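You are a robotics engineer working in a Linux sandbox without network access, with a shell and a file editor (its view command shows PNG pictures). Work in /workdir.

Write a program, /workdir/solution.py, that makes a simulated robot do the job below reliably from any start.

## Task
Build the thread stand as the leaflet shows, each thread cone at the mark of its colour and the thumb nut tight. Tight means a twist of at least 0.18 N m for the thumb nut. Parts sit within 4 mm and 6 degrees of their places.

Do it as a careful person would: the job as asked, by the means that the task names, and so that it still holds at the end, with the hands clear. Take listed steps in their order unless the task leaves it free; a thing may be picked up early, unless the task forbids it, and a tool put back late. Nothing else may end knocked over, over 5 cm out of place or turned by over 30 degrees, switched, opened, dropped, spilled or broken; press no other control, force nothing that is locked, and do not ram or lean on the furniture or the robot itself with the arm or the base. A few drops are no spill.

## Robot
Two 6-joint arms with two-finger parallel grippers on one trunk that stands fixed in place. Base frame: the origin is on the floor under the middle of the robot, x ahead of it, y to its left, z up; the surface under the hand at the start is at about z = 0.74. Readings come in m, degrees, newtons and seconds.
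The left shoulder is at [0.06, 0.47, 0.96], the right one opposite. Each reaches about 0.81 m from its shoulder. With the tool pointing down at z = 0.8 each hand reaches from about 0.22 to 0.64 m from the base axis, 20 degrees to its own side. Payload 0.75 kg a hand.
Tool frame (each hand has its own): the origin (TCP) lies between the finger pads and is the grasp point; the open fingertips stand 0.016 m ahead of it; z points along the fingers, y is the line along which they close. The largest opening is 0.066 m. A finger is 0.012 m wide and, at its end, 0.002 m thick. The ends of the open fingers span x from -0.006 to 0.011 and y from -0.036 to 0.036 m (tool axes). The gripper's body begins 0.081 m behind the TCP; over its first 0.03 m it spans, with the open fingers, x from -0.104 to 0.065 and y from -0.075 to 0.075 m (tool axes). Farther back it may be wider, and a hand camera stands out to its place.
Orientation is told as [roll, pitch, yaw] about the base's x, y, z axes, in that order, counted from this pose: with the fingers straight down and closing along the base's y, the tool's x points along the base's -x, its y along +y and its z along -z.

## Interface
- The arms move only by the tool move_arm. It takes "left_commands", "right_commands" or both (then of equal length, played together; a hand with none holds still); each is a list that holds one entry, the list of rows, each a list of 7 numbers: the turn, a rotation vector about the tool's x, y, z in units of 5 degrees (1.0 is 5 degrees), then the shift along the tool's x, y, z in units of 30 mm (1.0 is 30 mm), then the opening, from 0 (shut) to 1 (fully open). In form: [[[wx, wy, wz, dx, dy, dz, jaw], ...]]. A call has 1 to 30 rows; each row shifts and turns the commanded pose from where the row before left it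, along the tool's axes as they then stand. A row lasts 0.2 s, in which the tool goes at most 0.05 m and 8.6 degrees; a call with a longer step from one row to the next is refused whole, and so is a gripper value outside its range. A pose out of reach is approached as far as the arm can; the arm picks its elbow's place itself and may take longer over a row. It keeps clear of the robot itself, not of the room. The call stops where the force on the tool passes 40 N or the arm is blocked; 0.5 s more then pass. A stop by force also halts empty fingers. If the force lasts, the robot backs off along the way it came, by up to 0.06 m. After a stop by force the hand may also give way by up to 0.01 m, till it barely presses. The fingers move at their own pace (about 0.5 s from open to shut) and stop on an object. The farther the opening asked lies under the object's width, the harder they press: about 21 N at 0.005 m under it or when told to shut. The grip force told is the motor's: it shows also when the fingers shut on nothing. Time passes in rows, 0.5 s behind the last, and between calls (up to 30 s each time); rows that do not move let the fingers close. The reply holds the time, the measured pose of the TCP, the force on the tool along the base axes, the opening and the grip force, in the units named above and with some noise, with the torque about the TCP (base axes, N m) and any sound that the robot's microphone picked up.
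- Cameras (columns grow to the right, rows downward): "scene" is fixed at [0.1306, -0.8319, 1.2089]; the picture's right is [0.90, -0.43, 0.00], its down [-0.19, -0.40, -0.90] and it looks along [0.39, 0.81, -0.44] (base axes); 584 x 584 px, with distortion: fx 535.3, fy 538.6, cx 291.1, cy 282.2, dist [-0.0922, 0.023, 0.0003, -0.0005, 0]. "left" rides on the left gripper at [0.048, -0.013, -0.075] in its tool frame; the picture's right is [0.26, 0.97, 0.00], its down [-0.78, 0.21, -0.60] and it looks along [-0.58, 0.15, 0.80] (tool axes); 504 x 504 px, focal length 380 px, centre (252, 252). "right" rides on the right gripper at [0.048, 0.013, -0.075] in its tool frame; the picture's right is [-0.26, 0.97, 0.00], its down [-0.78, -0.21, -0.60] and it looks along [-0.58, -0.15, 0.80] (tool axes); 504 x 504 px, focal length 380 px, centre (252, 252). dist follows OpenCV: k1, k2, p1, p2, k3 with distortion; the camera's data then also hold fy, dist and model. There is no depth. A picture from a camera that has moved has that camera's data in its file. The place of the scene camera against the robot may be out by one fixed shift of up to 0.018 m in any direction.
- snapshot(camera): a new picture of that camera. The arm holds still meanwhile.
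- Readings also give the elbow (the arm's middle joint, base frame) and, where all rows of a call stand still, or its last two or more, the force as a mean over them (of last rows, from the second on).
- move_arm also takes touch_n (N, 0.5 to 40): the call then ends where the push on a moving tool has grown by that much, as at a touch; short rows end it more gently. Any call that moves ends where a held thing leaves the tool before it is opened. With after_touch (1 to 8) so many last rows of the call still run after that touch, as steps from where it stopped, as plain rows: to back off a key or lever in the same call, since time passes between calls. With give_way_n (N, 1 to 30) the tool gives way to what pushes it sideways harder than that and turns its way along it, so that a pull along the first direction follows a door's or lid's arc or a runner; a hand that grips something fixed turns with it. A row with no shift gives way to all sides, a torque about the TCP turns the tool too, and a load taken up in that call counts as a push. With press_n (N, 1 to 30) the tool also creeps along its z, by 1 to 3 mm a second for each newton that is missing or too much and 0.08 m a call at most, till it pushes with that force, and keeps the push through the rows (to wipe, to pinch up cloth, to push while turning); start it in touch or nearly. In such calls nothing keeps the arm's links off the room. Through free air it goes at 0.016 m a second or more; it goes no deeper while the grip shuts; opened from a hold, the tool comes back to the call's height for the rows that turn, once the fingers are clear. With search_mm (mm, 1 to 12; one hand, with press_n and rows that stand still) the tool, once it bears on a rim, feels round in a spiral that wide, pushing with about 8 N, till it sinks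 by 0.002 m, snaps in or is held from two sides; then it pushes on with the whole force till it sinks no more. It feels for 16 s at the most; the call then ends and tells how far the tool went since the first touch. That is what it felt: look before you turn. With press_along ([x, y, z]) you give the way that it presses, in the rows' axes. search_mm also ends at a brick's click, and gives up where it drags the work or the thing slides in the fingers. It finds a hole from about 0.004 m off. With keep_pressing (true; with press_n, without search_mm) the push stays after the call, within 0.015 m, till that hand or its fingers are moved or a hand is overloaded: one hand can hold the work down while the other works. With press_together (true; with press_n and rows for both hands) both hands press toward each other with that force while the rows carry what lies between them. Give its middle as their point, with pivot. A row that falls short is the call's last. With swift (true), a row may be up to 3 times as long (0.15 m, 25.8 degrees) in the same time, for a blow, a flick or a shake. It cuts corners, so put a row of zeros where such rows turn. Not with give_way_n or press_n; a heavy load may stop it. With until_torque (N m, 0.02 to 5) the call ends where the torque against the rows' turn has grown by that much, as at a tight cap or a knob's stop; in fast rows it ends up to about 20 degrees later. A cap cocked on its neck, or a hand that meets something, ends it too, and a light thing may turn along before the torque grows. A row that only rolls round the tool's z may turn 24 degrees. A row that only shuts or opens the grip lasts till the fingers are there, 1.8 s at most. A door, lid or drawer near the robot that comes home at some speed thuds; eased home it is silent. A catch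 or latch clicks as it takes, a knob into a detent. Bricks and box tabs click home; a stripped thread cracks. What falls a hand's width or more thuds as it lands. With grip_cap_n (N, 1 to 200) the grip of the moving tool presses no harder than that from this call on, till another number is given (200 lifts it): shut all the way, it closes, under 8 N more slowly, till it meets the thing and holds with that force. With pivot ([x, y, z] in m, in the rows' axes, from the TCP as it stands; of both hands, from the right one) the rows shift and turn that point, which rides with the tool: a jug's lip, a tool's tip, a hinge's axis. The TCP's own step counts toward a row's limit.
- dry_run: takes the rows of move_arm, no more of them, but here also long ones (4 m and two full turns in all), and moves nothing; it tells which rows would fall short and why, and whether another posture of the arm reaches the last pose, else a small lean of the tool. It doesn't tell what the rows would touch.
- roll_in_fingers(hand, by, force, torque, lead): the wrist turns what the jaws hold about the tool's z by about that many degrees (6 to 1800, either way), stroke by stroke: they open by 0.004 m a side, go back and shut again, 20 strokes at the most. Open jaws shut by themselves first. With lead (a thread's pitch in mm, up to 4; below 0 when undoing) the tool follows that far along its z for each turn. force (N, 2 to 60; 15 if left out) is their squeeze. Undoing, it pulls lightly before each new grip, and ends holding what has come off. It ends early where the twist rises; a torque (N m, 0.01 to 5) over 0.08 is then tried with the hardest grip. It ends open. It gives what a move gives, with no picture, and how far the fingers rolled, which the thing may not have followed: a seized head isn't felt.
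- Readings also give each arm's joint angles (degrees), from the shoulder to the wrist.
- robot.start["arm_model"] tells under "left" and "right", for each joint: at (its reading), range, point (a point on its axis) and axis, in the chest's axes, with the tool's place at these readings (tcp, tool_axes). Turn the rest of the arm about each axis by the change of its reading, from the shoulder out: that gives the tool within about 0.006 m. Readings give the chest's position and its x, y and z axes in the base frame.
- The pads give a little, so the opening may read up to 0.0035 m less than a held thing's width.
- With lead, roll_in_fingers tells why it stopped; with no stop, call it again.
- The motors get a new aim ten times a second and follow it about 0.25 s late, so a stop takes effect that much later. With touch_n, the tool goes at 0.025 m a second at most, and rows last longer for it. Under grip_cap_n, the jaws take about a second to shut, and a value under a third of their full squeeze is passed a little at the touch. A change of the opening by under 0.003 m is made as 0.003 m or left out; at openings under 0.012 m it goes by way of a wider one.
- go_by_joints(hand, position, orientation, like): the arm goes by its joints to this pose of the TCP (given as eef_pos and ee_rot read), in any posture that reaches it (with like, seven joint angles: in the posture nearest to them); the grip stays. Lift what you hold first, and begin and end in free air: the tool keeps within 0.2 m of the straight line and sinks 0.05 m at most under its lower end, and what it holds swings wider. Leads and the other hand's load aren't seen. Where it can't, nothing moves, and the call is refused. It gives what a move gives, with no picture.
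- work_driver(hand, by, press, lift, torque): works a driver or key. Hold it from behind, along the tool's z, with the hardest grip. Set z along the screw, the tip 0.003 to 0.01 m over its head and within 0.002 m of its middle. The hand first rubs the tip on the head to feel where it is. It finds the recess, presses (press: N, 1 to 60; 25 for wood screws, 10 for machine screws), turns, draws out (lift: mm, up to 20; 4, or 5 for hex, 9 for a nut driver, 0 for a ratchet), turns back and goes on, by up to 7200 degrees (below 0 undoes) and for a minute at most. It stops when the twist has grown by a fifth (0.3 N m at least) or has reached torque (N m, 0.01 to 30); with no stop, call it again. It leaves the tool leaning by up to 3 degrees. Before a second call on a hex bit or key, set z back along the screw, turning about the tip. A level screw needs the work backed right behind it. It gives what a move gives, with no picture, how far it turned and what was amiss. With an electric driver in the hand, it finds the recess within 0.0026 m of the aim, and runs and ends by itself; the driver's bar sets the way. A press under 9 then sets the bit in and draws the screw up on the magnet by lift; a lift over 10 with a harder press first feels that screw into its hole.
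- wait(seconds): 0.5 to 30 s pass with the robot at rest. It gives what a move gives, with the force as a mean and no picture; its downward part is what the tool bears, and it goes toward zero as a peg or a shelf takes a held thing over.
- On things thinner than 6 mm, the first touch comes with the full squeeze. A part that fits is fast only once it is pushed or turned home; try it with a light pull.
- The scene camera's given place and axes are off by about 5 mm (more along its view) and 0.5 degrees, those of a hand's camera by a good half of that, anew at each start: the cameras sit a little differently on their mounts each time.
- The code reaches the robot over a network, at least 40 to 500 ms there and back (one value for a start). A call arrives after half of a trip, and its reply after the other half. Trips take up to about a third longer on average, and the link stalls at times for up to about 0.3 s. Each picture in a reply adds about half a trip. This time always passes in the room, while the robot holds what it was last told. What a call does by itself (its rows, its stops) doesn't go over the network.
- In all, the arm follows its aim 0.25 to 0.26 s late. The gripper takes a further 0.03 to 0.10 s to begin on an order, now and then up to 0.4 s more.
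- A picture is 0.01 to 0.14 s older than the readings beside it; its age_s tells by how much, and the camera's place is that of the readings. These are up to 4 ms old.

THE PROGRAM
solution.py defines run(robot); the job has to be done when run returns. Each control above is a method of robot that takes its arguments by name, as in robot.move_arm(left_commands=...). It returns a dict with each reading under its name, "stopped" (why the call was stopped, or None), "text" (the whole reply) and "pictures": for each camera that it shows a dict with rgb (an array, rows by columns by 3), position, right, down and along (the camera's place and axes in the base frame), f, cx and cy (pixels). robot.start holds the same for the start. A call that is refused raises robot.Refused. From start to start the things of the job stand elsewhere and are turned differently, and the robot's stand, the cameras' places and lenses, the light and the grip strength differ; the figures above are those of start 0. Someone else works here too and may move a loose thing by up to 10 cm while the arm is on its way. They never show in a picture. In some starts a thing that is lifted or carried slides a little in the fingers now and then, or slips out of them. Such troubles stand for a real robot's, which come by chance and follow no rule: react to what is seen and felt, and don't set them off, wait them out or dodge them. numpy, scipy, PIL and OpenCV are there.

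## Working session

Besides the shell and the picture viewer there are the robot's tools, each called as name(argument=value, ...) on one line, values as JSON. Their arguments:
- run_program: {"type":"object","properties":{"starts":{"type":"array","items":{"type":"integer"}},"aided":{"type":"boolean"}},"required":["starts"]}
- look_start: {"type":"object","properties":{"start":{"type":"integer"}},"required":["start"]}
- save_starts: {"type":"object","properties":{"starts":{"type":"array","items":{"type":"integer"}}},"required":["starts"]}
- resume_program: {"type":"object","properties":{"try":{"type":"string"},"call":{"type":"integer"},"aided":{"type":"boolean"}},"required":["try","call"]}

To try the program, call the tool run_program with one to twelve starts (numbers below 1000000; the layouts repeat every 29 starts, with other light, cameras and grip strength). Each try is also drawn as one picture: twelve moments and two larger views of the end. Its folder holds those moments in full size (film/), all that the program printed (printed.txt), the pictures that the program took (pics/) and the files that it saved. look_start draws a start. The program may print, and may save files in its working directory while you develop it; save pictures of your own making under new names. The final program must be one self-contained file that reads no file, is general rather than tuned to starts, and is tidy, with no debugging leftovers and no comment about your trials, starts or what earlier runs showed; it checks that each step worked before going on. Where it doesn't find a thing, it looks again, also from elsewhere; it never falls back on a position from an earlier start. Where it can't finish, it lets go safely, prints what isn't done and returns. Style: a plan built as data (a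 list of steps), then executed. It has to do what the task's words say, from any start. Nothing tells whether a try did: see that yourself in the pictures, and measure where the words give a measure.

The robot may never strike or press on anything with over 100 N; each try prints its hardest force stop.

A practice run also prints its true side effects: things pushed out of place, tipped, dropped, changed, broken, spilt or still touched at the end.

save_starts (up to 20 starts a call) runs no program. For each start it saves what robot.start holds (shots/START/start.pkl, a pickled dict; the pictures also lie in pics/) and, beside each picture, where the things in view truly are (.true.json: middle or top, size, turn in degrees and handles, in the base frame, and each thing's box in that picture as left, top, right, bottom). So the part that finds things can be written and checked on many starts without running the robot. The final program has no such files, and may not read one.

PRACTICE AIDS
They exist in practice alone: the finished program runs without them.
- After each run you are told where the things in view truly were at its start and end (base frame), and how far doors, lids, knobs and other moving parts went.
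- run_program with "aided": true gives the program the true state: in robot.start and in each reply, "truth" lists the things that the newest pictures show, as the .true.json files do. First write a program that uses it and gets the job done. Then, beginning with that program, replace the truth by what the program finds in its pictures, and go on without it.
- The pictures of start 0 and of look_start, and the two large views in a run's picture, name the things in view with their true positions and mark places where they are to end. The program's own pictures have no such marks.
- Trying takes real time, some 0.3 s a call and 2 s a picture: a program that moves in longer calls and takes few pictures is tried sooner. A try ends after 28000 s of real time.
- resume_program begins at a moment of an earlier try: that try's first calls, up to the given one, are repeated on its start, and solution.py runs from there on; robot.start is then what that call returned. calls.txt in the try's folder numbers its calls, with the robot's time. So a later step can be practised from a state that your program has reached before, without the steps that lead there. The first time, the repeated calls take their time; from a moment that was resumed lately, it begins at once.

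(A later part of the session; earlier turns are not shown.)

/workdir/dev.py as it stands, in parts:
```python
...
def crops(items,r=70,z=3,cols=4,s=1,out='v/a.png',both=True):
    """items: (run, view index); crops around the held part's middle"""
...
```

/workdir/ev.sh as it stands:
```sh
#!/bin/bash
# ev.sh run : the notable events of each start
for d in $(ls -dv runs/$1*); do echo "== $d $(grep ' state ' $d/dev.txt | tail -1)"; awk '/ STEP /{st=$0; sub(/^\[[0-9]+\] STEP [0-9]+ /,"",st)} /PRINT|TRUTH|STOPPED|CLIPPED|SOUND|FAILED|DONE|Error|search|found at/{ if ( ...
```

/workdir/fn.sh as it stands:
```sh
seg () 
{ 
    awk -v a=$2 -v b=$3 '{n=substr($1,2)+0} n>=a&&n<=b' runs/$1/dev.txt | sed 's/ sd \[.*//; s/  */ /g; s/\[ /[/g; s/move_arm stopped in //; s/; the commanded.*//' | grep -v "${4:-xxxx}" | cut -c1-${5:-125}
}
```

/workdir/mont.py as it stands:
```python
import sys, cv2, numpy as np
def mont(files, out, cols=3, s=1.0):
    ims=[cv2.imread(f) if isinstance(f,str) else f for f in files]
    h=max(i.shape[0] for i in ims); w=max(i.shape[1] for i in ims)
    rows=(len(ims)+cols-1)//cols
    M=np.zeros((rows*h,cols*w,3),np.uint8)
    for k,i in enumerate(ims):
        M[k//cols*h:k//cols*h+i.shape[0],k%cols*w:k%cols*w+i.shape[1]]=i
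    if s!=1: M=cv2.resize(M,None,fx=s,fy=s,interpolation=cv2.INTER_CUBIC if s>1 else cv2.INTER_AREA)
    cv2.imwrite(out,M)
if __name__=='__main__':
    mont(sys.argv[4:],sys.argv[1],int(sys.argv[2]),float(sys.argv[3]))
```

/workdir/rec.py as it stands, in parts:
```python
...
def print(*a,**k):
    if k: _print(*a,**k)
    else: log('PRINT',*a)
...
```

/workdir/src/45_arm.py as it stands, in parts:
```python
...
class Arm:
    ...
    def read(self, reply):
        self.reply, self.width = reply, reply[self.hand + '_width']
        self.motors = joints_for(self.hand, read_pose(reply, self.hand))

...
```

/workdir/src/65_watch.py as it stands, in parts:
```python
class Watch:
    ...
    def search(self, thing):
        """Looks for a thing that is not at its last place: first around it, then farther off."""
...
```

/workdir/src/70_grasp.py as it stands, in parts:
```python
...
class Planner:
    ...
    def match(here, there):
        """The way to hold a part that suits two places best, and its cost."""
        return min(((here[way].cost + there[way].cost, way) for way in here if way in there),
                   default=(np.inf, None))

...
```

```bash
cd /workdir; cat dev.py; ./ev.sh 027 140 12
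```

```text
import glob,pickle,json,sys,time
for f in sorted(glob.glob('/workdir/src/*.py')): exec(compile(open(f).read(),f,'exec'))
from mont import mont
np.set_printoptions(precision=3,suppress=True,linewidth=200)
def campose(p): 
    U,_,V=np.linalg.svd(np.array([p['right'],p['down'],p['along']]).T); return frame(p['position'],U@V)
def draw(view,items,crop=None,z=2):
    im=cv2.resize(view.rgb[...,::-1].clip(0,255).astype('uint8'),None,fx=z,fy=z,interpolation=cv2.INTER_CUBIC)
    for k,(sh,T) in enumerate(items):
        for u in view.outline(sh,T)[1]:
            cv2.circle(im,tuple(np.int32(((u+.5)*z-.5)*8)),5,[(0,255,0),(255,0,255),(0,255,255),(255,255,0)][k%4],-1,cv2.LINE_AA,3)
    if crop:
        c=np.int32(view.project(np.array(crop[0]))*z); r=crop[1]*z; c=np.clip(c,r,im.shape[0]-r)
        im=im[c[1]-r:c[1]+r,c[0]-r:c[0]+r]
    return im[::-1,::-1].copy()
def shots(log):
    out=[]
    for t,r in pickle.load(open(log,'rb')):
        if 'left_eef_pos' in r: last=r
        if t.startswith('snap'):
            h=t.split()[1]; out.append((h,last,r['pictures'][h],r.get('truth')))
    return out
def refine(build,g,obs,sig,iters=4,cov=spread(5,5,3,3),reach=2.0,names=None):
    """obs: list of [view,pose]; refines shape parameters g (mm) with prior sig"""
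    g=np.array(g,float); g0=g.copy(); sig=np.maximum(np.broadcast_to(sig,g.shape),1e-4); G=[o[1] for o in obs]
    for it in range(iters):
        sh=build(g); D=[]
        for i in range(len(g)):
            for e in (1e-3,-1e-3):
                s2=build(g+e*np.eye(len(g))[i])
                if len(s2.data)==len(sh.data): break
            D.append((s2.data[:,:3]-sh.data[:,:3])/e)
        D=np.array(D); H=np.diag(1/sig**2); b=(g0-g)/sig**2; sup=[]
        for o,gs in zip(obs,G):
            v=o[0]; f=Fit(v,sh,gs,cov,o[1],(reach+1,reach,1.5)); o[1]=T=f.pose; sup.append(f.support)
            idx=sh.seen_from(carry(inv(T),v.pose[:3,3])); idx=idx[v.shows(carry(T,sh.data[idx,:3]))]
            P,uv,n,pa,w=v.outline(sh,T)
            if len(uv)<8: continue
            off,wo=v.edges(uv,n,pa,reach)
            gr=np.stack([((v.project(P+1e-5*e)-uv)*n).sum(1)/1e-5 for e in np.eye(3)],1)
            J=np.c_[gr,np.cross(P-T[:3,3],gr)]; K=((D[:,idx]@T[:3,:3].T)*gr).sum(2).T
            w=w*wo**2/(1+(off/(reach*.6))**2)**2
            sft=lever(gs[:3,3]-v.pose[:3,3]); pr=inv(cov+sft@v.doubt@sft.T)
            A=inv(J.T@(J*w[:,None])+pr); C=K.T@(J*w[:,None])
            H+=K.T@(K*w[:,None])-C@A@C.T; b+=K.T@(w*off)-C@A@(J.T@(w*off)+pr@gap(T,gs))
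        g=g+np.linalg.solve(H,b)
    sd=np.sqrt(np.diag(inv(H)))
    print('support %.2f'%np.mean(sup),' '.join('%s=%.2f(%.2f)'%(n,a,b) for n,a,b in zip(names.split(',') if names else range(99),g,sd)))
    return g
def plot(series,xl,yl,w=440,h=300,title='',line=False):
    im=np.full((h,w,3),255,np.uint8); f=lambda x,y:(int((x-xl[0])/(xl[1]-xl[0])*(w-1)),int((yl[1]-y)/(yl[1]-yl[0])*(h-1)))
    st=10**np.floor(np.log10((yl[1]-yl[0])/2.5)); st*=5 if (yl[1]-yl[0])/st>14 else 1
    for y in np.arange(np.ceil(yl[0]/st)*st,yl[1],st): cv2.line(im,f(xl[0],y),f(xl[1],y),(215,)*3); cv2.putText(im,'%g'%round(y,3),f(xl[0],y),0,.35,(90,)*3)
    cv2.line(im,f(0,yl[0]),f(0,yl[1]),(215,)*3); cv2.putText(im,title,(40,14),0,.5,(0,0,0))
    for k,(x,y) in enumerate(series):
        c=[(0,0,220),(220,0,0),(0,150,0),(0,150,220),(200,0,200),(0,0,0)][k%6]; P=[f(a,b) for a,b in zip(x,y)]
        for p in P: cv2.circle(im,p,2,c,-1)
        if line: cv2.polylines(im,[np.int32(P)],False,c,1)
    return im
import os
def rundir(run): return sorted(d for d in glob.glob(f'/workdir/runs/{run}*') if '_start' not in run or d.endswith(run))[0]
def load(run):
    dr=rundir(run); f=open(dr+'/views.pkl','rb'); D=pickle.load(f)
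    if 'views' in D: return D
    V=[D]
    while True:
        try: V.append(pickle.load(f))
        except Exception: break
    P=sorted([p for p in glob.glob(dr+'/pics/*.png') if not os.path.basename(p).startswith('000')],key=lambda p:int(os.path.basename(p).split('_')[0]))
    for d,p in zip(V,P[-len(V):] if len(P)>len(V)+1 else P): d['file']=p
    E=dr+'/end.pkl' if os.path.exists(dr+'/end.pkl') else max(glob.glob(dr+'/state_*.pkl'),key=os.path.getmtime,default=None)
    return dict(views=V,cal=E and pickle.load(open(E,'rb'))['cal'])
def view_of(d):
    pic=dict(d['pic'],rgb=cv2.imdecode(d['pic']['rgb'],1)) if 'pic' in d else dict(f=d['f'],cx=252,cy=252,rgb=cv2.imread(d['file'])[...,::-1])
    v=View(pic,d['hand'],d['motors'],finger_mask(d['mount'],d['width'])); v.pose,v.doubt=d['pose'],d['doubt']; v.tag=d['tag']; v.d=d; return v
def tri(obs):
    A=np.zeros((3,3)); b=np.zeros(3)
    for v,uv in obs: r=v.ray(uv); M=np.eye(3)-np.outer(r,r); A+=M; b+=M@v.pose[:3,3]
    p=np.linalg.solve(A,b); return (p-[0,0,TABLE])/MM,round(max(norm(v.project(p)-uv) for v,uv in obs),1)
import copy
def moved(s,T):
    s=copy.deepcopy(s); R=T[:3,:3]; s.data[:,:3]=carry(T,s.data[:,:3])
    for i in (3,6,9,12): s.data[:,i:i+3]=s.data[:,i:i+3]@R.T
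    s.blocks=[(f@R.T,o+(f@R.T)@T[:3,3]) for f,o in s.blocks]; return s
def fitpart(build,names,g,sig,views,T,psig=(5,5,4,.01,.01,.01),reaches=(5,4,3,2,1.5),crop=70,z=3,mid=.02):
    n=len(g); G=np.r_[g,np.zeros(6)]; U=[MM]*3+[DEG]*3
    b=lambda G:moved(build(G[:n]),nudged(frame(R=T[:3,:3]),G[n:]*U))
    for v in views: v.doubt=spread(.3,.3,.05,.05)
    import io,contextlib
    for r in reaches:
        with contextlib.redirect_stdout(io.StringIO()) as o: G=refine(b,G,[[v,frame(T[:3,3])] for v in views],np.r_[np.broadcast_to(sig,n),psig],2,spread(.01,.01,.001,.001),r,names+',x,y,z,lx,ly,yaw')
    print(o.getvalue(),end=''); P=nudged(T,G[n:]*U)
    return [draw(v,[(build(G[:n]),P)],(carry(P,[0,0,mid]),crop),z) for v in views]
def load_views(run):
    D=load(run); cal=Calibration(); cal.__dict__.update(D['cal'])
    for d in D['views']: d['pose']=cal.camera(d['hand'],d['motors'])[0]; d['doubt']=cal.doubt(d['hand'],d['motors']); d['mount']=cal.mount(d['hand'])
    return D,cal,[view_of(d) for d in D['views']]
def world_of(d):
    w=World(); w.things=[Thing(KINDS[r[0]],r[1],None,r[4] and Seat(*r[4]) if len(r)>4 else None,r[3]) for r in d['things']]
    for t,r in zip(w.things,d['things']): t.host=w.things[r[2]] if r[2]>=0 else None
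    for t in w.things:
        if t.held: t.pose=d['tool']@d['in_hand']
    return w
def show(run,idx=None,z=1,cols=4,s=1,over=True,out='v/a.png'):
    D=load(run); ims=[]
    for i in (range(len(D['views'])) if idx is None else idx):
        d=D['views'][i]; v=view_of(d); w=world_of(d); items=[]
        if over:
            items=[(w.shape_of(t),t.pose) for t in w.things if t.host is None and t.kind.name!='leaflet']
        im=draw(v,items,z=z); cv2.putText(im,'%d %s'%(i,d['tag']),(5,15),0,.5,(255,255,255)); ims.append(im)
    mont(ims,out,cols,s)
def crops(items,r=70,z=3,cols=4,s=1,out='v/a.png',both=True):
    """items: (run, view index); crops around the held part's middle"""
    ims=[]
    for run,i in items:
        d=load(run)['views'][i]; v=view_of(d); w=world_of(d); h=[t for t in w.things if t.held][0]
        c=(carry(h.pose,UP*h.kind.top*.25),r)
        ims.append(draw(v,[(h.kind.shape,h.pose)],c,z)); cv2.putText(ims[-1],'%s %d'%(run,i),(5,15),0,.5,(255,255,255))
        if both: ims.append(draw(v,[],c,z))
    mont(ims,out,cols,s)
== runs/027_start1 [894] state s23 t=1937 real=2553 cpu=143 mb=420
[125] TRUTH base [477. 96. 768.] off [-23.4 -3.1 -5.6] tilt 0 yaw -92.0
[132] TRUTH base [322. 98. 768.] off [-12.8 -1. -5.5] tilt 0 yaw -91.0
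[158] TRUTH base [320. 69. 768.] off [3.4 -31. -5.5] tilt 0 yaw -89.0
[160] TRUTH base [324. 20. 768.] off [4.8 -23.1 -5.5] tilt 0 yaw -85.0
[252] TRUTH pin held [315. -82. 822.] off [5.3 -0.1 12.1] tilt 7 yaw -68.0
[267] TRUTH pin [314. -79. 776.] off [2.3 3. -22.8] tilt 90 yaw -26.0
[274] PRINT pin 3: the pin does not sit at its place
[274] search pin [311.3 -79.9 752.4]
[278] found at [313. 0.5 740.1] [-0. -0. 1.]
[279] TRUTH pin [314. -79. 776.] off [5.6 -73. -26.7] tilt 90 yaw -26.0
[287] TRUTH pin held [314. -79. 776.] off [4.1 3.6 -59.5] tilt 90 yaw -26.0
[290] TRUTH pin held [314. -79. 776.] off [1.4 -1.1 -53.5] tilt 90 yaw -26.0
== runs/027_start3 [324] state failed t=844 real=806 cpu=123 mb=485
[40] STOPPED row 20 (left hand): the force on the tool passed its limit at 40 N (the readings are from after the stop)
[40] PRINT find the parts: the left arm was stopped: stopped in row 20 (left hand): the force on the tool passed its limit at 40 N (the read
[136] PRINT slide the base within reach: the guide arm is not at its place
[136] search guide arm [213.5 64.8 739.8]
[139] found at [214.1 -13.2 739.8] [-0. 0. 1.]
[173] TRUTH base [365. 90. 768.] off [-28.6 -1. -5.8] tilt 0 yaw -87.0
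[175] TRUTH base [318. 91. 768.] off [-19. -0.4 -5.5] tilt 0 yaw -89.0
[203] TRUTH base [284. 59. 768.] off [2.4 -32.8 -5.3] tilt 0 yaw -89.0
[205] TRUTH base [289. 13. 768.] off [2.6 -23.1 -5.5] tilt 0 yaw -85.0
[207] TRUTH base [291. -21. 768.] off [1.2 -14.9 -5.5] tilt 0 yaw -87.0
[245] TRUTH pin held [457. -106. 824.] off [1. -0.3 -18.9] tilt 0 yaw -95.0
[296] TRUTH pin held [274. 82. 821.] off [2.8 4.9 21.5] tilt 14 yaw -74.0
== runs/027_start4 [744] state failed t=1901 real=2498 cpu=156 mb=419
[67] TRUTH plate [324. -114. 745.] off [5.6 53.3 0.4] tilt 0 yaw 72.0
[67] TRUTH orange cone [612. 358. 795.] off [-5.5 7.7 -5.2] tilt 0 yaw 100.0
[68] TRUTH plate [327. -81. 744.] off [8.6 86.3 -0.6] tilt 0 yaw 72.0
[68] PRINT slide the base within reach: the plate is not at its place
[68] search plate [318.4 -167.3 740. ]
[70] found at [329.3 -67.1 739.6] [-0. 0. 1.]
[88] TRUTH green cone [661. 439. 795.] off [-6.5 8. -5.5] tilt 0 yaw 64.0
[102] TRUTH blue cone [381. 499. 795.] off [-6.9 4.6 -5.7] tilt 0 yaw -94.0
[136] TRUTH base [417. 37. 768.] off [-29.5 5.1 -5.6] tilt 0 yaw -92.0
[142] TRUTH base [282. 34. 768.] off [-19. 2. -5.5] tilt 0 yaw -89.0
[167] TRUTH base [285. 10. 768.] off [1.9 -22. -5.8] tilt 0 yaw -88.0
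[628] STOPPED row 24 (left hand): the held thing left the tool
== runs/027_start5 [717] state failed t=1802 real=2407 cpu=140 mb=426
[64] TRUTH orange cone [618. 420. 795.] off [7.5 -4.5 -5.4] tilt 0 yaw -150.0
[114] TRUTH base [448. 40. 768.] off [-25.2 -2.8 -5.9] tilt 0 yaw -89.0
[145] TRUTH base [322. 14. 768.] off [6.1 -29.6 -5.7] tilt 0 yaw -89.0
[148] TRUTH base [324. -50. 768.] off [3.5 -16.2 -5.5] tilt 0 yaw -85.0
[607] STOPPED row 16 (left hand): the held thing left the tool
[608] PRINT cone 4: the left arm was stopped: stopped in row 16 (left hand): the held thing left the tool
[609] search green cone [320.6 -158.3 740. ]
[664] PRINT cone 4: the green cone is not to be found
[664] search green cone [320.6 -158.3 740. ]
[717] PRINT cone 4: the green cone is not to be found
[717] FAILED cone 4
== runs/027_start6 [769] state s23 t=1639 real=2370 cpu=135 mb=420
[112] TRUTH base [414. 68. 768.] off [-29.5 2. -5.6] tilt 0 yaw -96.0
[143] TRUTH base [282. 42. 768.] off [-1.4 -24.3 -5.4] tilt 0 yaw -88.0
[146] TRUTH base [287. -23. 768.] off [-1.9 -12.1 -5.5] tilt 0 yaw -85.0
[768] PRINT The thumb nut took a twist of about 0.31 N m.
[769] ALL DONE grip 33.2
== runs/027_start7 [400] state failed t=866 real=920 cpu=129 mb=437
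[80] TRUTH holder [367. 434. 759.] off [8.7 -6. -0. ] tilt 0 yaw -166.0
[80] TRUTH orange cone [459. 335. 795.] off [8.3 -6.6 -5.4] tilt 0 yaw -15.0
[80] TRUTH holder [469. 499. 759.] off [9.1 -6.6 -0.1] tilt 0 yaw -69.0
[80] TRUTH red cone [437. 254. 795.] off [6.5 -6. -5.4] tilt 0 yaw -86.0
[80] TRUTH green cone [670. 376. 795.] off [7.4 -7.8 -5.6] tilt 0 yaw -57.0
[82] TRUTH holder [571. 299. 759.] off [7. -7.3 -0. ] tilt 0 yaw 17.0
[104] TRUTH blue cone held [333. 540. 824.] off [9.6 -4.2 -6. ] tilt 0 yaw 71.0
[161] TRUTH base [419. 25. 768.] off [-23.7 -4.7 -5.7] tilt 0 yaw -93.0
[164] TRUTH base [352. 27. 768.] off [-15.6 -3.1 -5.5] tilt 0 yaw -92.0
[193] TRUTH base [292. -1. 768.] off [8.3 -31.7 -5.7] tilt 0 yaw -89.0
[195] TRUTH base [296. -29. 768.] off [5.2 -9.5 -5.5] tilt 0 yaw -87.0
[382] CLIPPED ["right hand out of reach, approached as far as the arm can: row 3 (row 3: the arm would meet the robot's body; short by 0.003
== runs/027_start10 [800] state s23 t=1616 real=2469 cpu=166 mb=417
[135] TRUTH base [427. 53. 768.] off [-24.7 1.6 -6.4] tilt 0 yaw -88.0
[168] TRUTH base [287. 26. 768.] off [6.4 -25.4 -5.9] tilt 0 yaw -89.0
[276] TRUTH plate [328. -239. 744.] off [-30.2 36.7 -1.1] tilt 0 yaw -12.0
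[277] PRINT plate 1: the plate is not at its place
[277] search plate [358.2 -275.7 740.5]
[280] found at [317.6 -231.9 740. ] [-0. -0. 1.]
[799] PRINT The thumb nut took a twist of about 0.29 N m.
[800] ALL DONE grip 23.2
== runs/027_start11 [159] state failed t=428 real=459 cpu=80 mb=434
[141] TRUTH base [483. 54. 768.] off [-26.9 -1.3 -5.6] tilt 0 yaw -90.0
[142] TRUTH base [461. 55. 768.] off [-19.1 0.8 -5.5] tilt 0 yaw -90.0
[146] STOPPED row 6 (left hand): the held thing left the tool
[152] PRINT slide the base within reach: the arms were stopped: stopped in row 6 (left hand): the held thing left the tool
[156] PRINT slide the base within reach: the base was not at its place
[159] PRINT slide the base within reach: the base was not at its place
[159] FAILED slide the base within reach
```

```bash
cd /workdir; . fn.sh; seg 027_start1 228 275; python -c "
from dev import *
crops([('027_start1',54),('027_start1',55),('027_start1',56),('027_start3',64)],r=110,z=2)"
```

```text
[229] line short [0.7 1.3 0.5 0. 0. 0. ] F [-0.2 0.2 -5.6]
[231] fit base v52 True sup 0.91 n 555 [-0.1 -0.2 0.1 -0.1 0.1 0. ]
[231] alone pin v52 True sup 0.91 n 37 [0. -0. 0.3 -0.1 -0. 0. ]
[231] state s4 t=567 real=579 cpu=79 mb=420
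[231] STEP 4 pin 3
[231] pick pin right tilt 10 side 0 [545.7 -151.7 745.2] q [32.5 47.4 59.2 2.6 63.9 -15.7]
[233] fit rack v53 True sup 0.83 n 151 [-0.3 -0.3 -0.1 0.1 -0.1 -0.1]
[234] settle 1 calls miss 1.4 [0.7 -1.2 -4.2 0.2 -0.5 -0.1]
[235] line short [-0.3 -1.4 -0.6 0. 0. -0.1] F [1.6 2.7 3.8]
[236] settle 1 calls miss 0.4 [-0.4 -0.2 -0.2 0. 0. -0.1]
[238] line short [2.6 2.1 8.9 0.7 -0.8 -0. ] F [-0.4 0.4 -5.8]
[238] width 6.9 in hand [16.8 0. 89.9]
[240] held v54 True sup 0.57 n 35 [2.6 1. -0.8 -0.5 2.1 0.2]
[240] fit base v54 True sup 0.92 n 407 [-0. 0. 0. 0. -0. -0.]
[242] settle 2 calls miss 0.4 [0. 0.1 0.3 0.2 -0.1 0.3]
[243] line short [-1.9 -3.4 -7.1 -0.7 0.3 -0.1] F [1.4 1.5 9.2]
[244] wiggle 19.0 -> 16.7
[245] wiggle 16.7 -> 15.2
[246] line short [1. 0.4 4. 0.6 -0.6 -0.1] F [0.9 0.1 -5.6]
[247] held v55 False sup 0.47 n 32 [3.1 0.6 -2.3 -0.4 2.7 0.2]
[247] fit base v55 True sup 0.91 n 419 [-0.1 0. -0.1 -0. -0. 0. ]
[248] settle 1 calls miss 0.9 [0.5 -0.6 -0.2 -0. -0.1 -0. ]
[249] line short [-0.2 -1.6 -3.5 -0. -0.1 -0.2] F [-0.8 0.8 6.3]
[250] wiggle 15.4 -> 13.3
[251] line short [-3.5 -5.7 -10.4 -1.3 0.8 -0.1] F [-0.9 -0.7 13.5]
[252] TRUTH pin held [315. -82. 822.] off [5.3 -0.1 12.1] tilt 7 yaw -68.0
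[252] wiggle 10.4 -> 7.9
[253] wiggle 7.9 -> 5.6
[254] line short [0.4 1.3 3.8 0.8 -0.4 -0.3] F [-0.2 -0.8 -5.8]
[255] held v56 False sup 0.40 n 26 [2. 1.1 -0.4 -0.7 1.4 0.4]
[255] fit base v56 True sup 0.93 n 421 [0.2 0.2 0.1 0. 0. -0. ]
[262] settle 7 calls miss 0.3 [0.3 -0.5 0.5 0.3 -0. 0. ]
[263] line short [-0.7 -0.9 -1.3 -0.2 0.2 -0. ] F [0.4 1.8 2.5]
[264] line short [-1.6 -2.4 -5.7 -0.7 0.5 -0.4] F [0.7 2. 7.4]
[265] wiggle 5.7 -> -2.3
[265] inserted at -2.3
[267] TRUTH pin [314. -79. 776.] off [2.3 3. -22.8] tilt 90 yaw -26.0
[268] line short [0.1 -0.9 2.3 0.2 -0.3 -0.2] F [-0.4 0.4 -5. ]
[270] fit base v57 True sup 0.85 n 605 [0. -0.3 -0.2 -0. -0.1 -0. ]
[270] alone pin v57 False sup 0.38 n 21 [0.2 -0.3 -0.2 -0.1 -0.3 -0. ]
[272] fit base v58 True sup 0.81 n 434 [-0. 0.3 0.4 -0. 0. 0. ]
[272] alone pin v58 False sup 0.20 n 13 [-0.1 0.2 0. -0.1 -0.1 0. ]
[274] fit base v59 True sup 0.82 n 538 [-0.1 0. -0. -0. 0. -0.1]
[274] alone pin v59 False sup 0.29 n 22 [0.6 -0.1 -0.3 0. 0.2 0. ]
[274] PRINT pin 3: the pin does not sit at its place
[274] search pin [311.3 -79.9 752.4]
```

View /workdir/v/a.png

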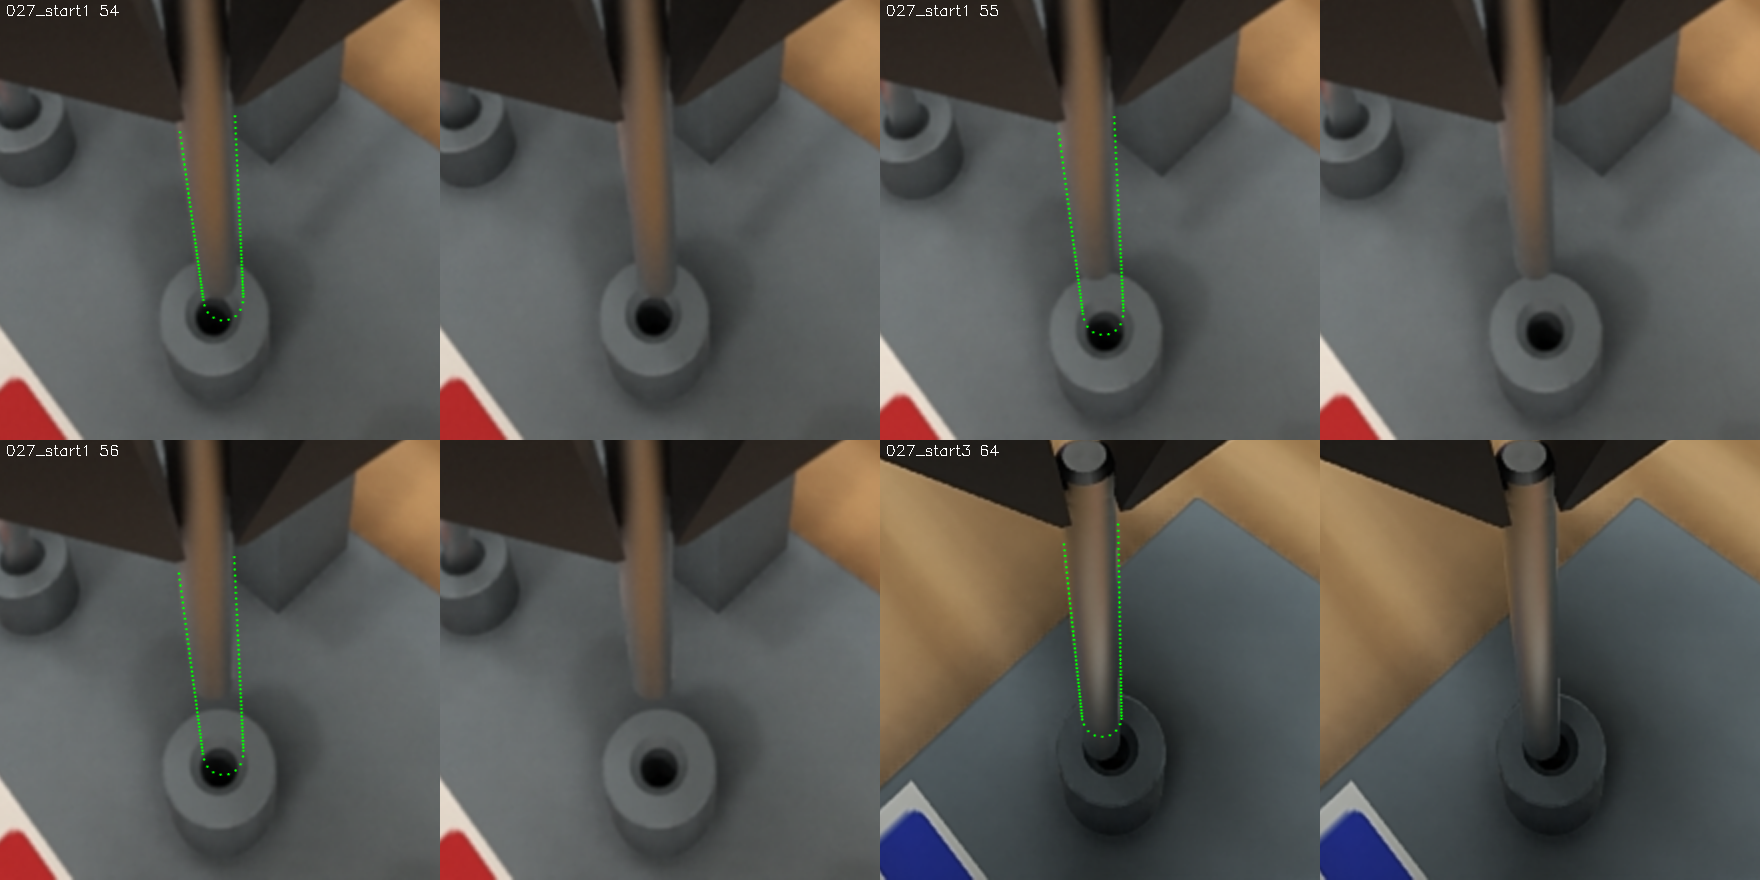

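```bash
cd /workdir; cat > t27.py <<'E'
import re,glob,sys,numpy as np,collections
np.set_printoptions(precision=2,suppress=True,linewidth=200)
A=collections.defaultdict(list)
for d in sorted(glob.glob('runs/%s_*'%sys.argv[1])):
    L=open(d+'/dev.txt').read().split('\n'); kind=''; lifts=[]; wig=0
    for i,l in enumerate(L):
        m=re.match(r'\[\d+\] pick (.*?) (left|right)',l)
        if m: kind=m[1].split()[-1] if 'cone' in m[1] else m[1]
        m=re.search(r'alone (.*) v\d+ (\w+) sup ([\d.]+) n (\d+)',l)
        if m: A['alone '+(m[1].split()[-1] if 'cone' in m[1] else m[1])].append((float(m[3]),int(m[4])))
        m=re.search(r'held v\d+ (\w+) sup ([\d.]+) n (\d+)',l)
        if m: A['held '+kind].append((float(m[2]),int(m[3])))
        m=re.search(r'fit base v\d+ (\w+) sup ([\d.]+) n (\d+)',l)
        if m and 'held' in L[i-1]: A['base with '+kind].append((float(m[2]),int(m[3])))
        if '  width' in l and 'line short' in L[i-1]: lifts.append(float(re.search(r'\[ *(\S+) +(\S+) +(\S+)',L[i-1].split('short')[1])[3]))
        wig+='wiggle' in l
    print(d,'lift short',np.percentile(lifts or [0],[10,50,90]),'wiggles',wig)
for k in sorted(A):
    a=np.array(A[k]); print('%-22s'%k,len(a),'sup',np.percentile(a[:,0],[0,10,25,50,90]),'n',np.percentile(a[:,1],[0,10,50]).round())
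E
python t27.py 027
```

```text
runs/027_start1 lift short [1.2  4.4  9.38] wiggles 33
runs/027_start10 lift short [0.64 4.7  7.7 ] wiggles 30
runs/027_start11 lift short [2.53 3.55 7.09] wiggles 0
runs/027_start3 lift short [0.88 2.25 3.97] wiggles 10
runs/027_start4 lift short [1.   3.75 7.1 ] wiggles 53
runs/027_start5 lift short [-0.15  2.75  7.65] wiggles 38
runs/027_start6 lift short [0.78 4.7  6.67] wiggles 36
runs/027_start7 lift short [1.8 3.3 7. ] wiggles 1
alone cone             13 sup [0.5  0.91 0.93 0.95 0.97] n [ 20.  45. 148.]
alone guide arm        3 sup [0.91 0.91 0.91 0.91 0.95] n [170. 177. 204.]
alone holder           20 sup [0.73 0.76 0.77 0.81 0.86] n [41. 49. 58.]
alone lower mast       3 sup [0.89 0.9  0.93 0.96 0.99] n [114. 115. 121.]
alone pin              31 sup [0.06 0.2  0.63 0.82 0.94] n [ 5. 11. 35.]
alone plate            23 sup [0.89 0.92 0.94 0.97 0.99] n [ 18. 140. 172.]
alone thumb nut        34 sup [0.61 0.65 0.7  0.74 0.79] n [52. 55. 64.]
alone upper mast       3 sup [0.68 0.69 0.7  0.72 0.88] n [75. 78. 90.]
base with cone         26 sup [0.   0.   0.   0.   0.91] n [0. 0. 0.]
base with guide arm    4 sup [0.32 0.45 0.64 0.82 0.9 ] n [111. 116. 252.]
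base with holder       20 sup [0.81 0.85 0.87 0.92 0.96] n [111. 167. 464.]
base with lower mast   3 sup [0.66 0.67 0.69 0.72 0.83] n [262. 271. 305.]
base with pin          32 sup [0.85 0.89 0.91 0.93 0.96] n [165. 176. 394.]
base with plate        23 sup [0.74 0.86 0.89 0.92 0.96] n [103. 110. 251.]
base with thumb nut    3 sup [0.55 0.58 0.61 0.68 0.73] n [291. 292. 294.]
base with upper mast   4 sup [0.66 0.66 0.67 0.72 0.85] n [358. 359. 410.]
held cone              30 sup [0.12 0.19 0.29 0.7  0.8 ] n [  9.  23. 100.]
held guide arm         11 sup [0.45 0.76 0.79 0.83 0.86] n [ 51.  72. 100.]
held holder            24 sup [0.76 0.79 0.83 0.87 0.93] n [52. 54. 64.]
held lower mast        3 sup [0.88 0.89 0.91 0.94 0.95] n [112. 113. 117.]
held pin               32 sup [0.4  0.57 0.71 0.83 0.92] n [21. 26. 36.]
held plate             32 sup [0.84 0.98 0.98 0.99 0.99] n [139. 169. 176.]
held thumb nut         3 sup [0.64 0.65 0.66 0.68 0.74] n [38. 38. 40.]
held upper mast        4 sup [0.8  0.8  0.81 0.81 0.87] n [83. 83. 93.]
```

```bash
cd /workdir; for s in 1 4 6 10; do grep -A12 "pick .* cone" runs/027_start$s/dev.txt | grep -E "pick|held v" | sed 's/ sd \[.*//; s/  */ /g; s/ q \[.*//' | cut -c1-90 | paste - - | cut -c1-170; done
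```

```text
[541] pick green cone left tilt 35 side 0 [587.3 449.1 740. ]	[552] held v97 True sup 0.79 n 106 [ 0.1 -0. -0.5 -0. 0.1 0. ]
[575] pick red cone left tilt 20 side 0 [502.5 327.1 739.7]	[587] held v100 True sup 0.80 n 119 [ 0.1 -0.4 -0.2 0.2 0.1 -0.1]
[601] pick orange cone left tilt 20 side 0 [671.7 385.2 740.2]	[610] held v103 True sup 0.77 n 116 [ 0.7 -0.2 -0.8 -0. 0.3 0. ]
[632] pick blue cone left tilt 0 side 0 [485.8 413.5 740. ]	[642] held v106 True sup 0.74 n 109 [-0.4 0.2 0.2 -0.3 -0.2 -0. ]
[85] pick blue cone left tilt 0 side 0 [343.6 257.4 740.1]	[95] held v32 True sup 0.78 n 119 [ 1.4 0.3 -0. -0.2 -0.2 0.1]
[494] pick green cone left tilt 35 side 0 [667.5 431. 740. ]	[507] held v86 True sup 0.71 n 96 [ 2.4 0.7 -1.2 -0.4 1.5 0.6]
[455] pick green cone left tilt 28 side 0 [547.4 508.3 740.4]	[464] held v81 True sup 0.80 n 119 [-0.1 -0.2 -0.6 0. 0.5 -0. ]
[486] pick red cone left tilt 10 side 0 [375.9 298.5 739.9]	[497] held v84 True sup 0.69 n 116 [-0.8 -0.5 0.6 0.3 -0.2 -0.1]
[512] pick orange cone left tilt 0 side 0 [524. 311.5 740.1]	[521] held v87 True sup 0.81 n 125 [-0.4 1. -0.7 -0.9 -0.1 -0. ]
[533] pick blue cone left tilt 0 side 0 [338.7 390.6 739.9]	[542] held v90 True sup 0.69 n 105 [-1.2 -0.2 -0.9 0.3 -0.3 -0. ]
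[82] pick red cone left tilt 0 side 0 [266.8 249.3 739.8]	[92] held v30 True sup 0.74 n 108 [-0.8 -0.1 -1.1 0. -0.4 0. ]
[496] pick green cone left tilt 35 side 0 [662.6 367.1 740.2]	[506] held v86 True sup 0.70 n 94 [ 0.7 0.2 -0.6 -0.2 -0.1 0.5]
[529] pick red cone left tilt 10 side 0 [477.3 473.3 740.7]	[541] held v89 True sup 0.80 n 123 [ 0.8 -0.2 -0.4 -0. 0.1 0.1]
[564] pick orange cone left tilt 0 side 0 [498.3 320.8 739.4]	[577] held v93 True sup 0.73 n 113 [ 0.6 0.1 -0.2 -0.3 0.1 -0. ]
[599] pick blue cone left tilt 0 side 0 [414.2 373.4 740. ]	[609] held v96 True sup 0.73 n 111 [ 0.2 -0.3 -0.3 -0. -0.2 -0. ]
```

```bash
cd /workdir; . fn.sh; seg 027_start5 540 608 xxxx 105 | head -50
```

```text
[540] wiggle 4.5 -> 4.9
[541] wiggle 4.9 -> 5.3
[542] line short [0.5 0.3 9.8 -0.9 0.1 0.3] F [1.1 -1.3 -6. ]
[543] held v87 False sup 0.19 n 23 [-0.7 1. 0.9 -0.3 -0.8 0.6]
[543] fit base v87 False sup 0.00 n 0 [0. 0. 0.1 -0.3 -0.4 0. ]
[548] settle 5 calls miss 0.8 [0.5 0.5 -0.7 0.1 0. 0.2]
[549] line short [0.9 0.4 -6.7 0.5 -0.1 0.1] F [0. -2.7 1.7]
[550] wiggle 69.5 -> 54.3
[551] line short [0.1 -0.5 -5.1 -0.1 -0.1 -0.2] F [-1.5 2.2 1.1]
[552] wiggle 55.3 -> 40.3
[553] line short [-1.1 -0.3 -5. 0. 0.1 -0.1] F [0.8 -1.4 2.8]
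[554] wiggle 42.6 -> 28.7
[555] line short [-0.7 -0.2 -5.7 0.1 0.1 -0.1] F [-0.8 1.7 2.3]
[556] wiggle 30.8 -> 14.1
[557] line short [-0.1 0.1 -3.9 -0. 0.1 -0.2] F [0.1 -0.7 1.8]
[558] wiggle 16.4 -> 8.9
[559] line short [-0.5 0.6 -9.6 0.4 0.3 -0.1] F [-2.8 5.1 3.2]
[560] wiggle 9.6 -> 9.3
[561] wiggle 9.3 -> 10.3
[562] line short [-1. -0.6 1.8 -0.2 0.2 -0.3] F [1.5 -1.3 -5.6]
[563] held v88 False sup 0.35 n 33 [0.4 0.1 -2.9 -0.1 1.2 0.1]
[563] fit base v88 False sup 0.00 n 0 [0. 0. 0.1 -0.3 -0.4 0. ]
[565] settle 2 calls miss 0.4 [0.5 -0.1 0.7 0.1 0. -0. ]
[566] line short [0. 0.5 -6. 0.4 0.2 0.1] F [-0.9 -0.5 2.6]
[567] wiggle 68.7 -> 48.8
[568] line short [-1. 0.2 -3.2 -0.4 -0.1 -0.3] F [4.7 -11.8 -0.6]
[569] wiggle 53.3 -> 35.4
[570] line short [-0.4 0.2 -2.2 -0.3 -0.1 -0.1] F [4.6 -9.8 0.5]
[571] line short [-1.4 0.8 -6.7 0.1 0.3 -0.2] F [0.3 0.2 2.8]
[572] wiggle 31.8 -> 15.9
[573] line short [-1.9 -1. -4.6 -0.5 -0. 0. ] F [0. 1.7 2.7]
[574] wiggle 17.1 -> 12.5
[575] line short [-2.5 3.4 -13.2 0.7 0.6 0. ] F [-1.2 1.3 5.1]
[576] wiggle 13.2 -> 12.9
[577] wiggle 12.9 -> 13.2
[578] line short [-0.7 0.6 4.2 -0.7 -0.4 -0. ] F [1.7 -2.5 -5.9]
[579] held v89 False sup 0.15 n 17 [3.3 -2. -0.2 0.5 0.9 -1. ]
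[579] fit base v89 False sup 0.00 n 0 [0. 0. 0.1 -0.3 -0.4 0. ]
[586] settle 7 calls miss 0.7 [0. 0.2 2.2 -0.2 -0.4 -0.1]
[587] line short [-0.8 -0.3 -1.9 0.1 0.1 -0. ] F [1.6 -4.1 1.1]
[588] line short [-0. 0.7 -5.6 0.7 0.3 -0.1] F [1.4 -0.1 3.5]
[589] wiggle 55.8 -> 35.8
[590] line short [-0.3 -0.4 -0.2 -0.2 -0. -0.3] F [3. -9.8 0.7]
[591] line short [-0.4 0.1 -5.8 0.6 0.2 -0.4] F [0.6 0. 2.9]
[592] wiggle 30.9 -> 19.8
[593] line short [-1.2 -0.1 -7.6 0.4 0.2 -0.2] F [0. 0.9 3.9]
[594] wiggle 20.1 -> 15.7
[595] wiggle 15.7 -> 16.2
[596] line short [-0.5 0.7 5.8 -0.3 -0.3 -0.1] F [2.4 -2.1 -6.1]
[597] held v90 False sup 0.12 n 9 [1.6 -1.2 -2.2 0.3 1.1 -0.6]
```

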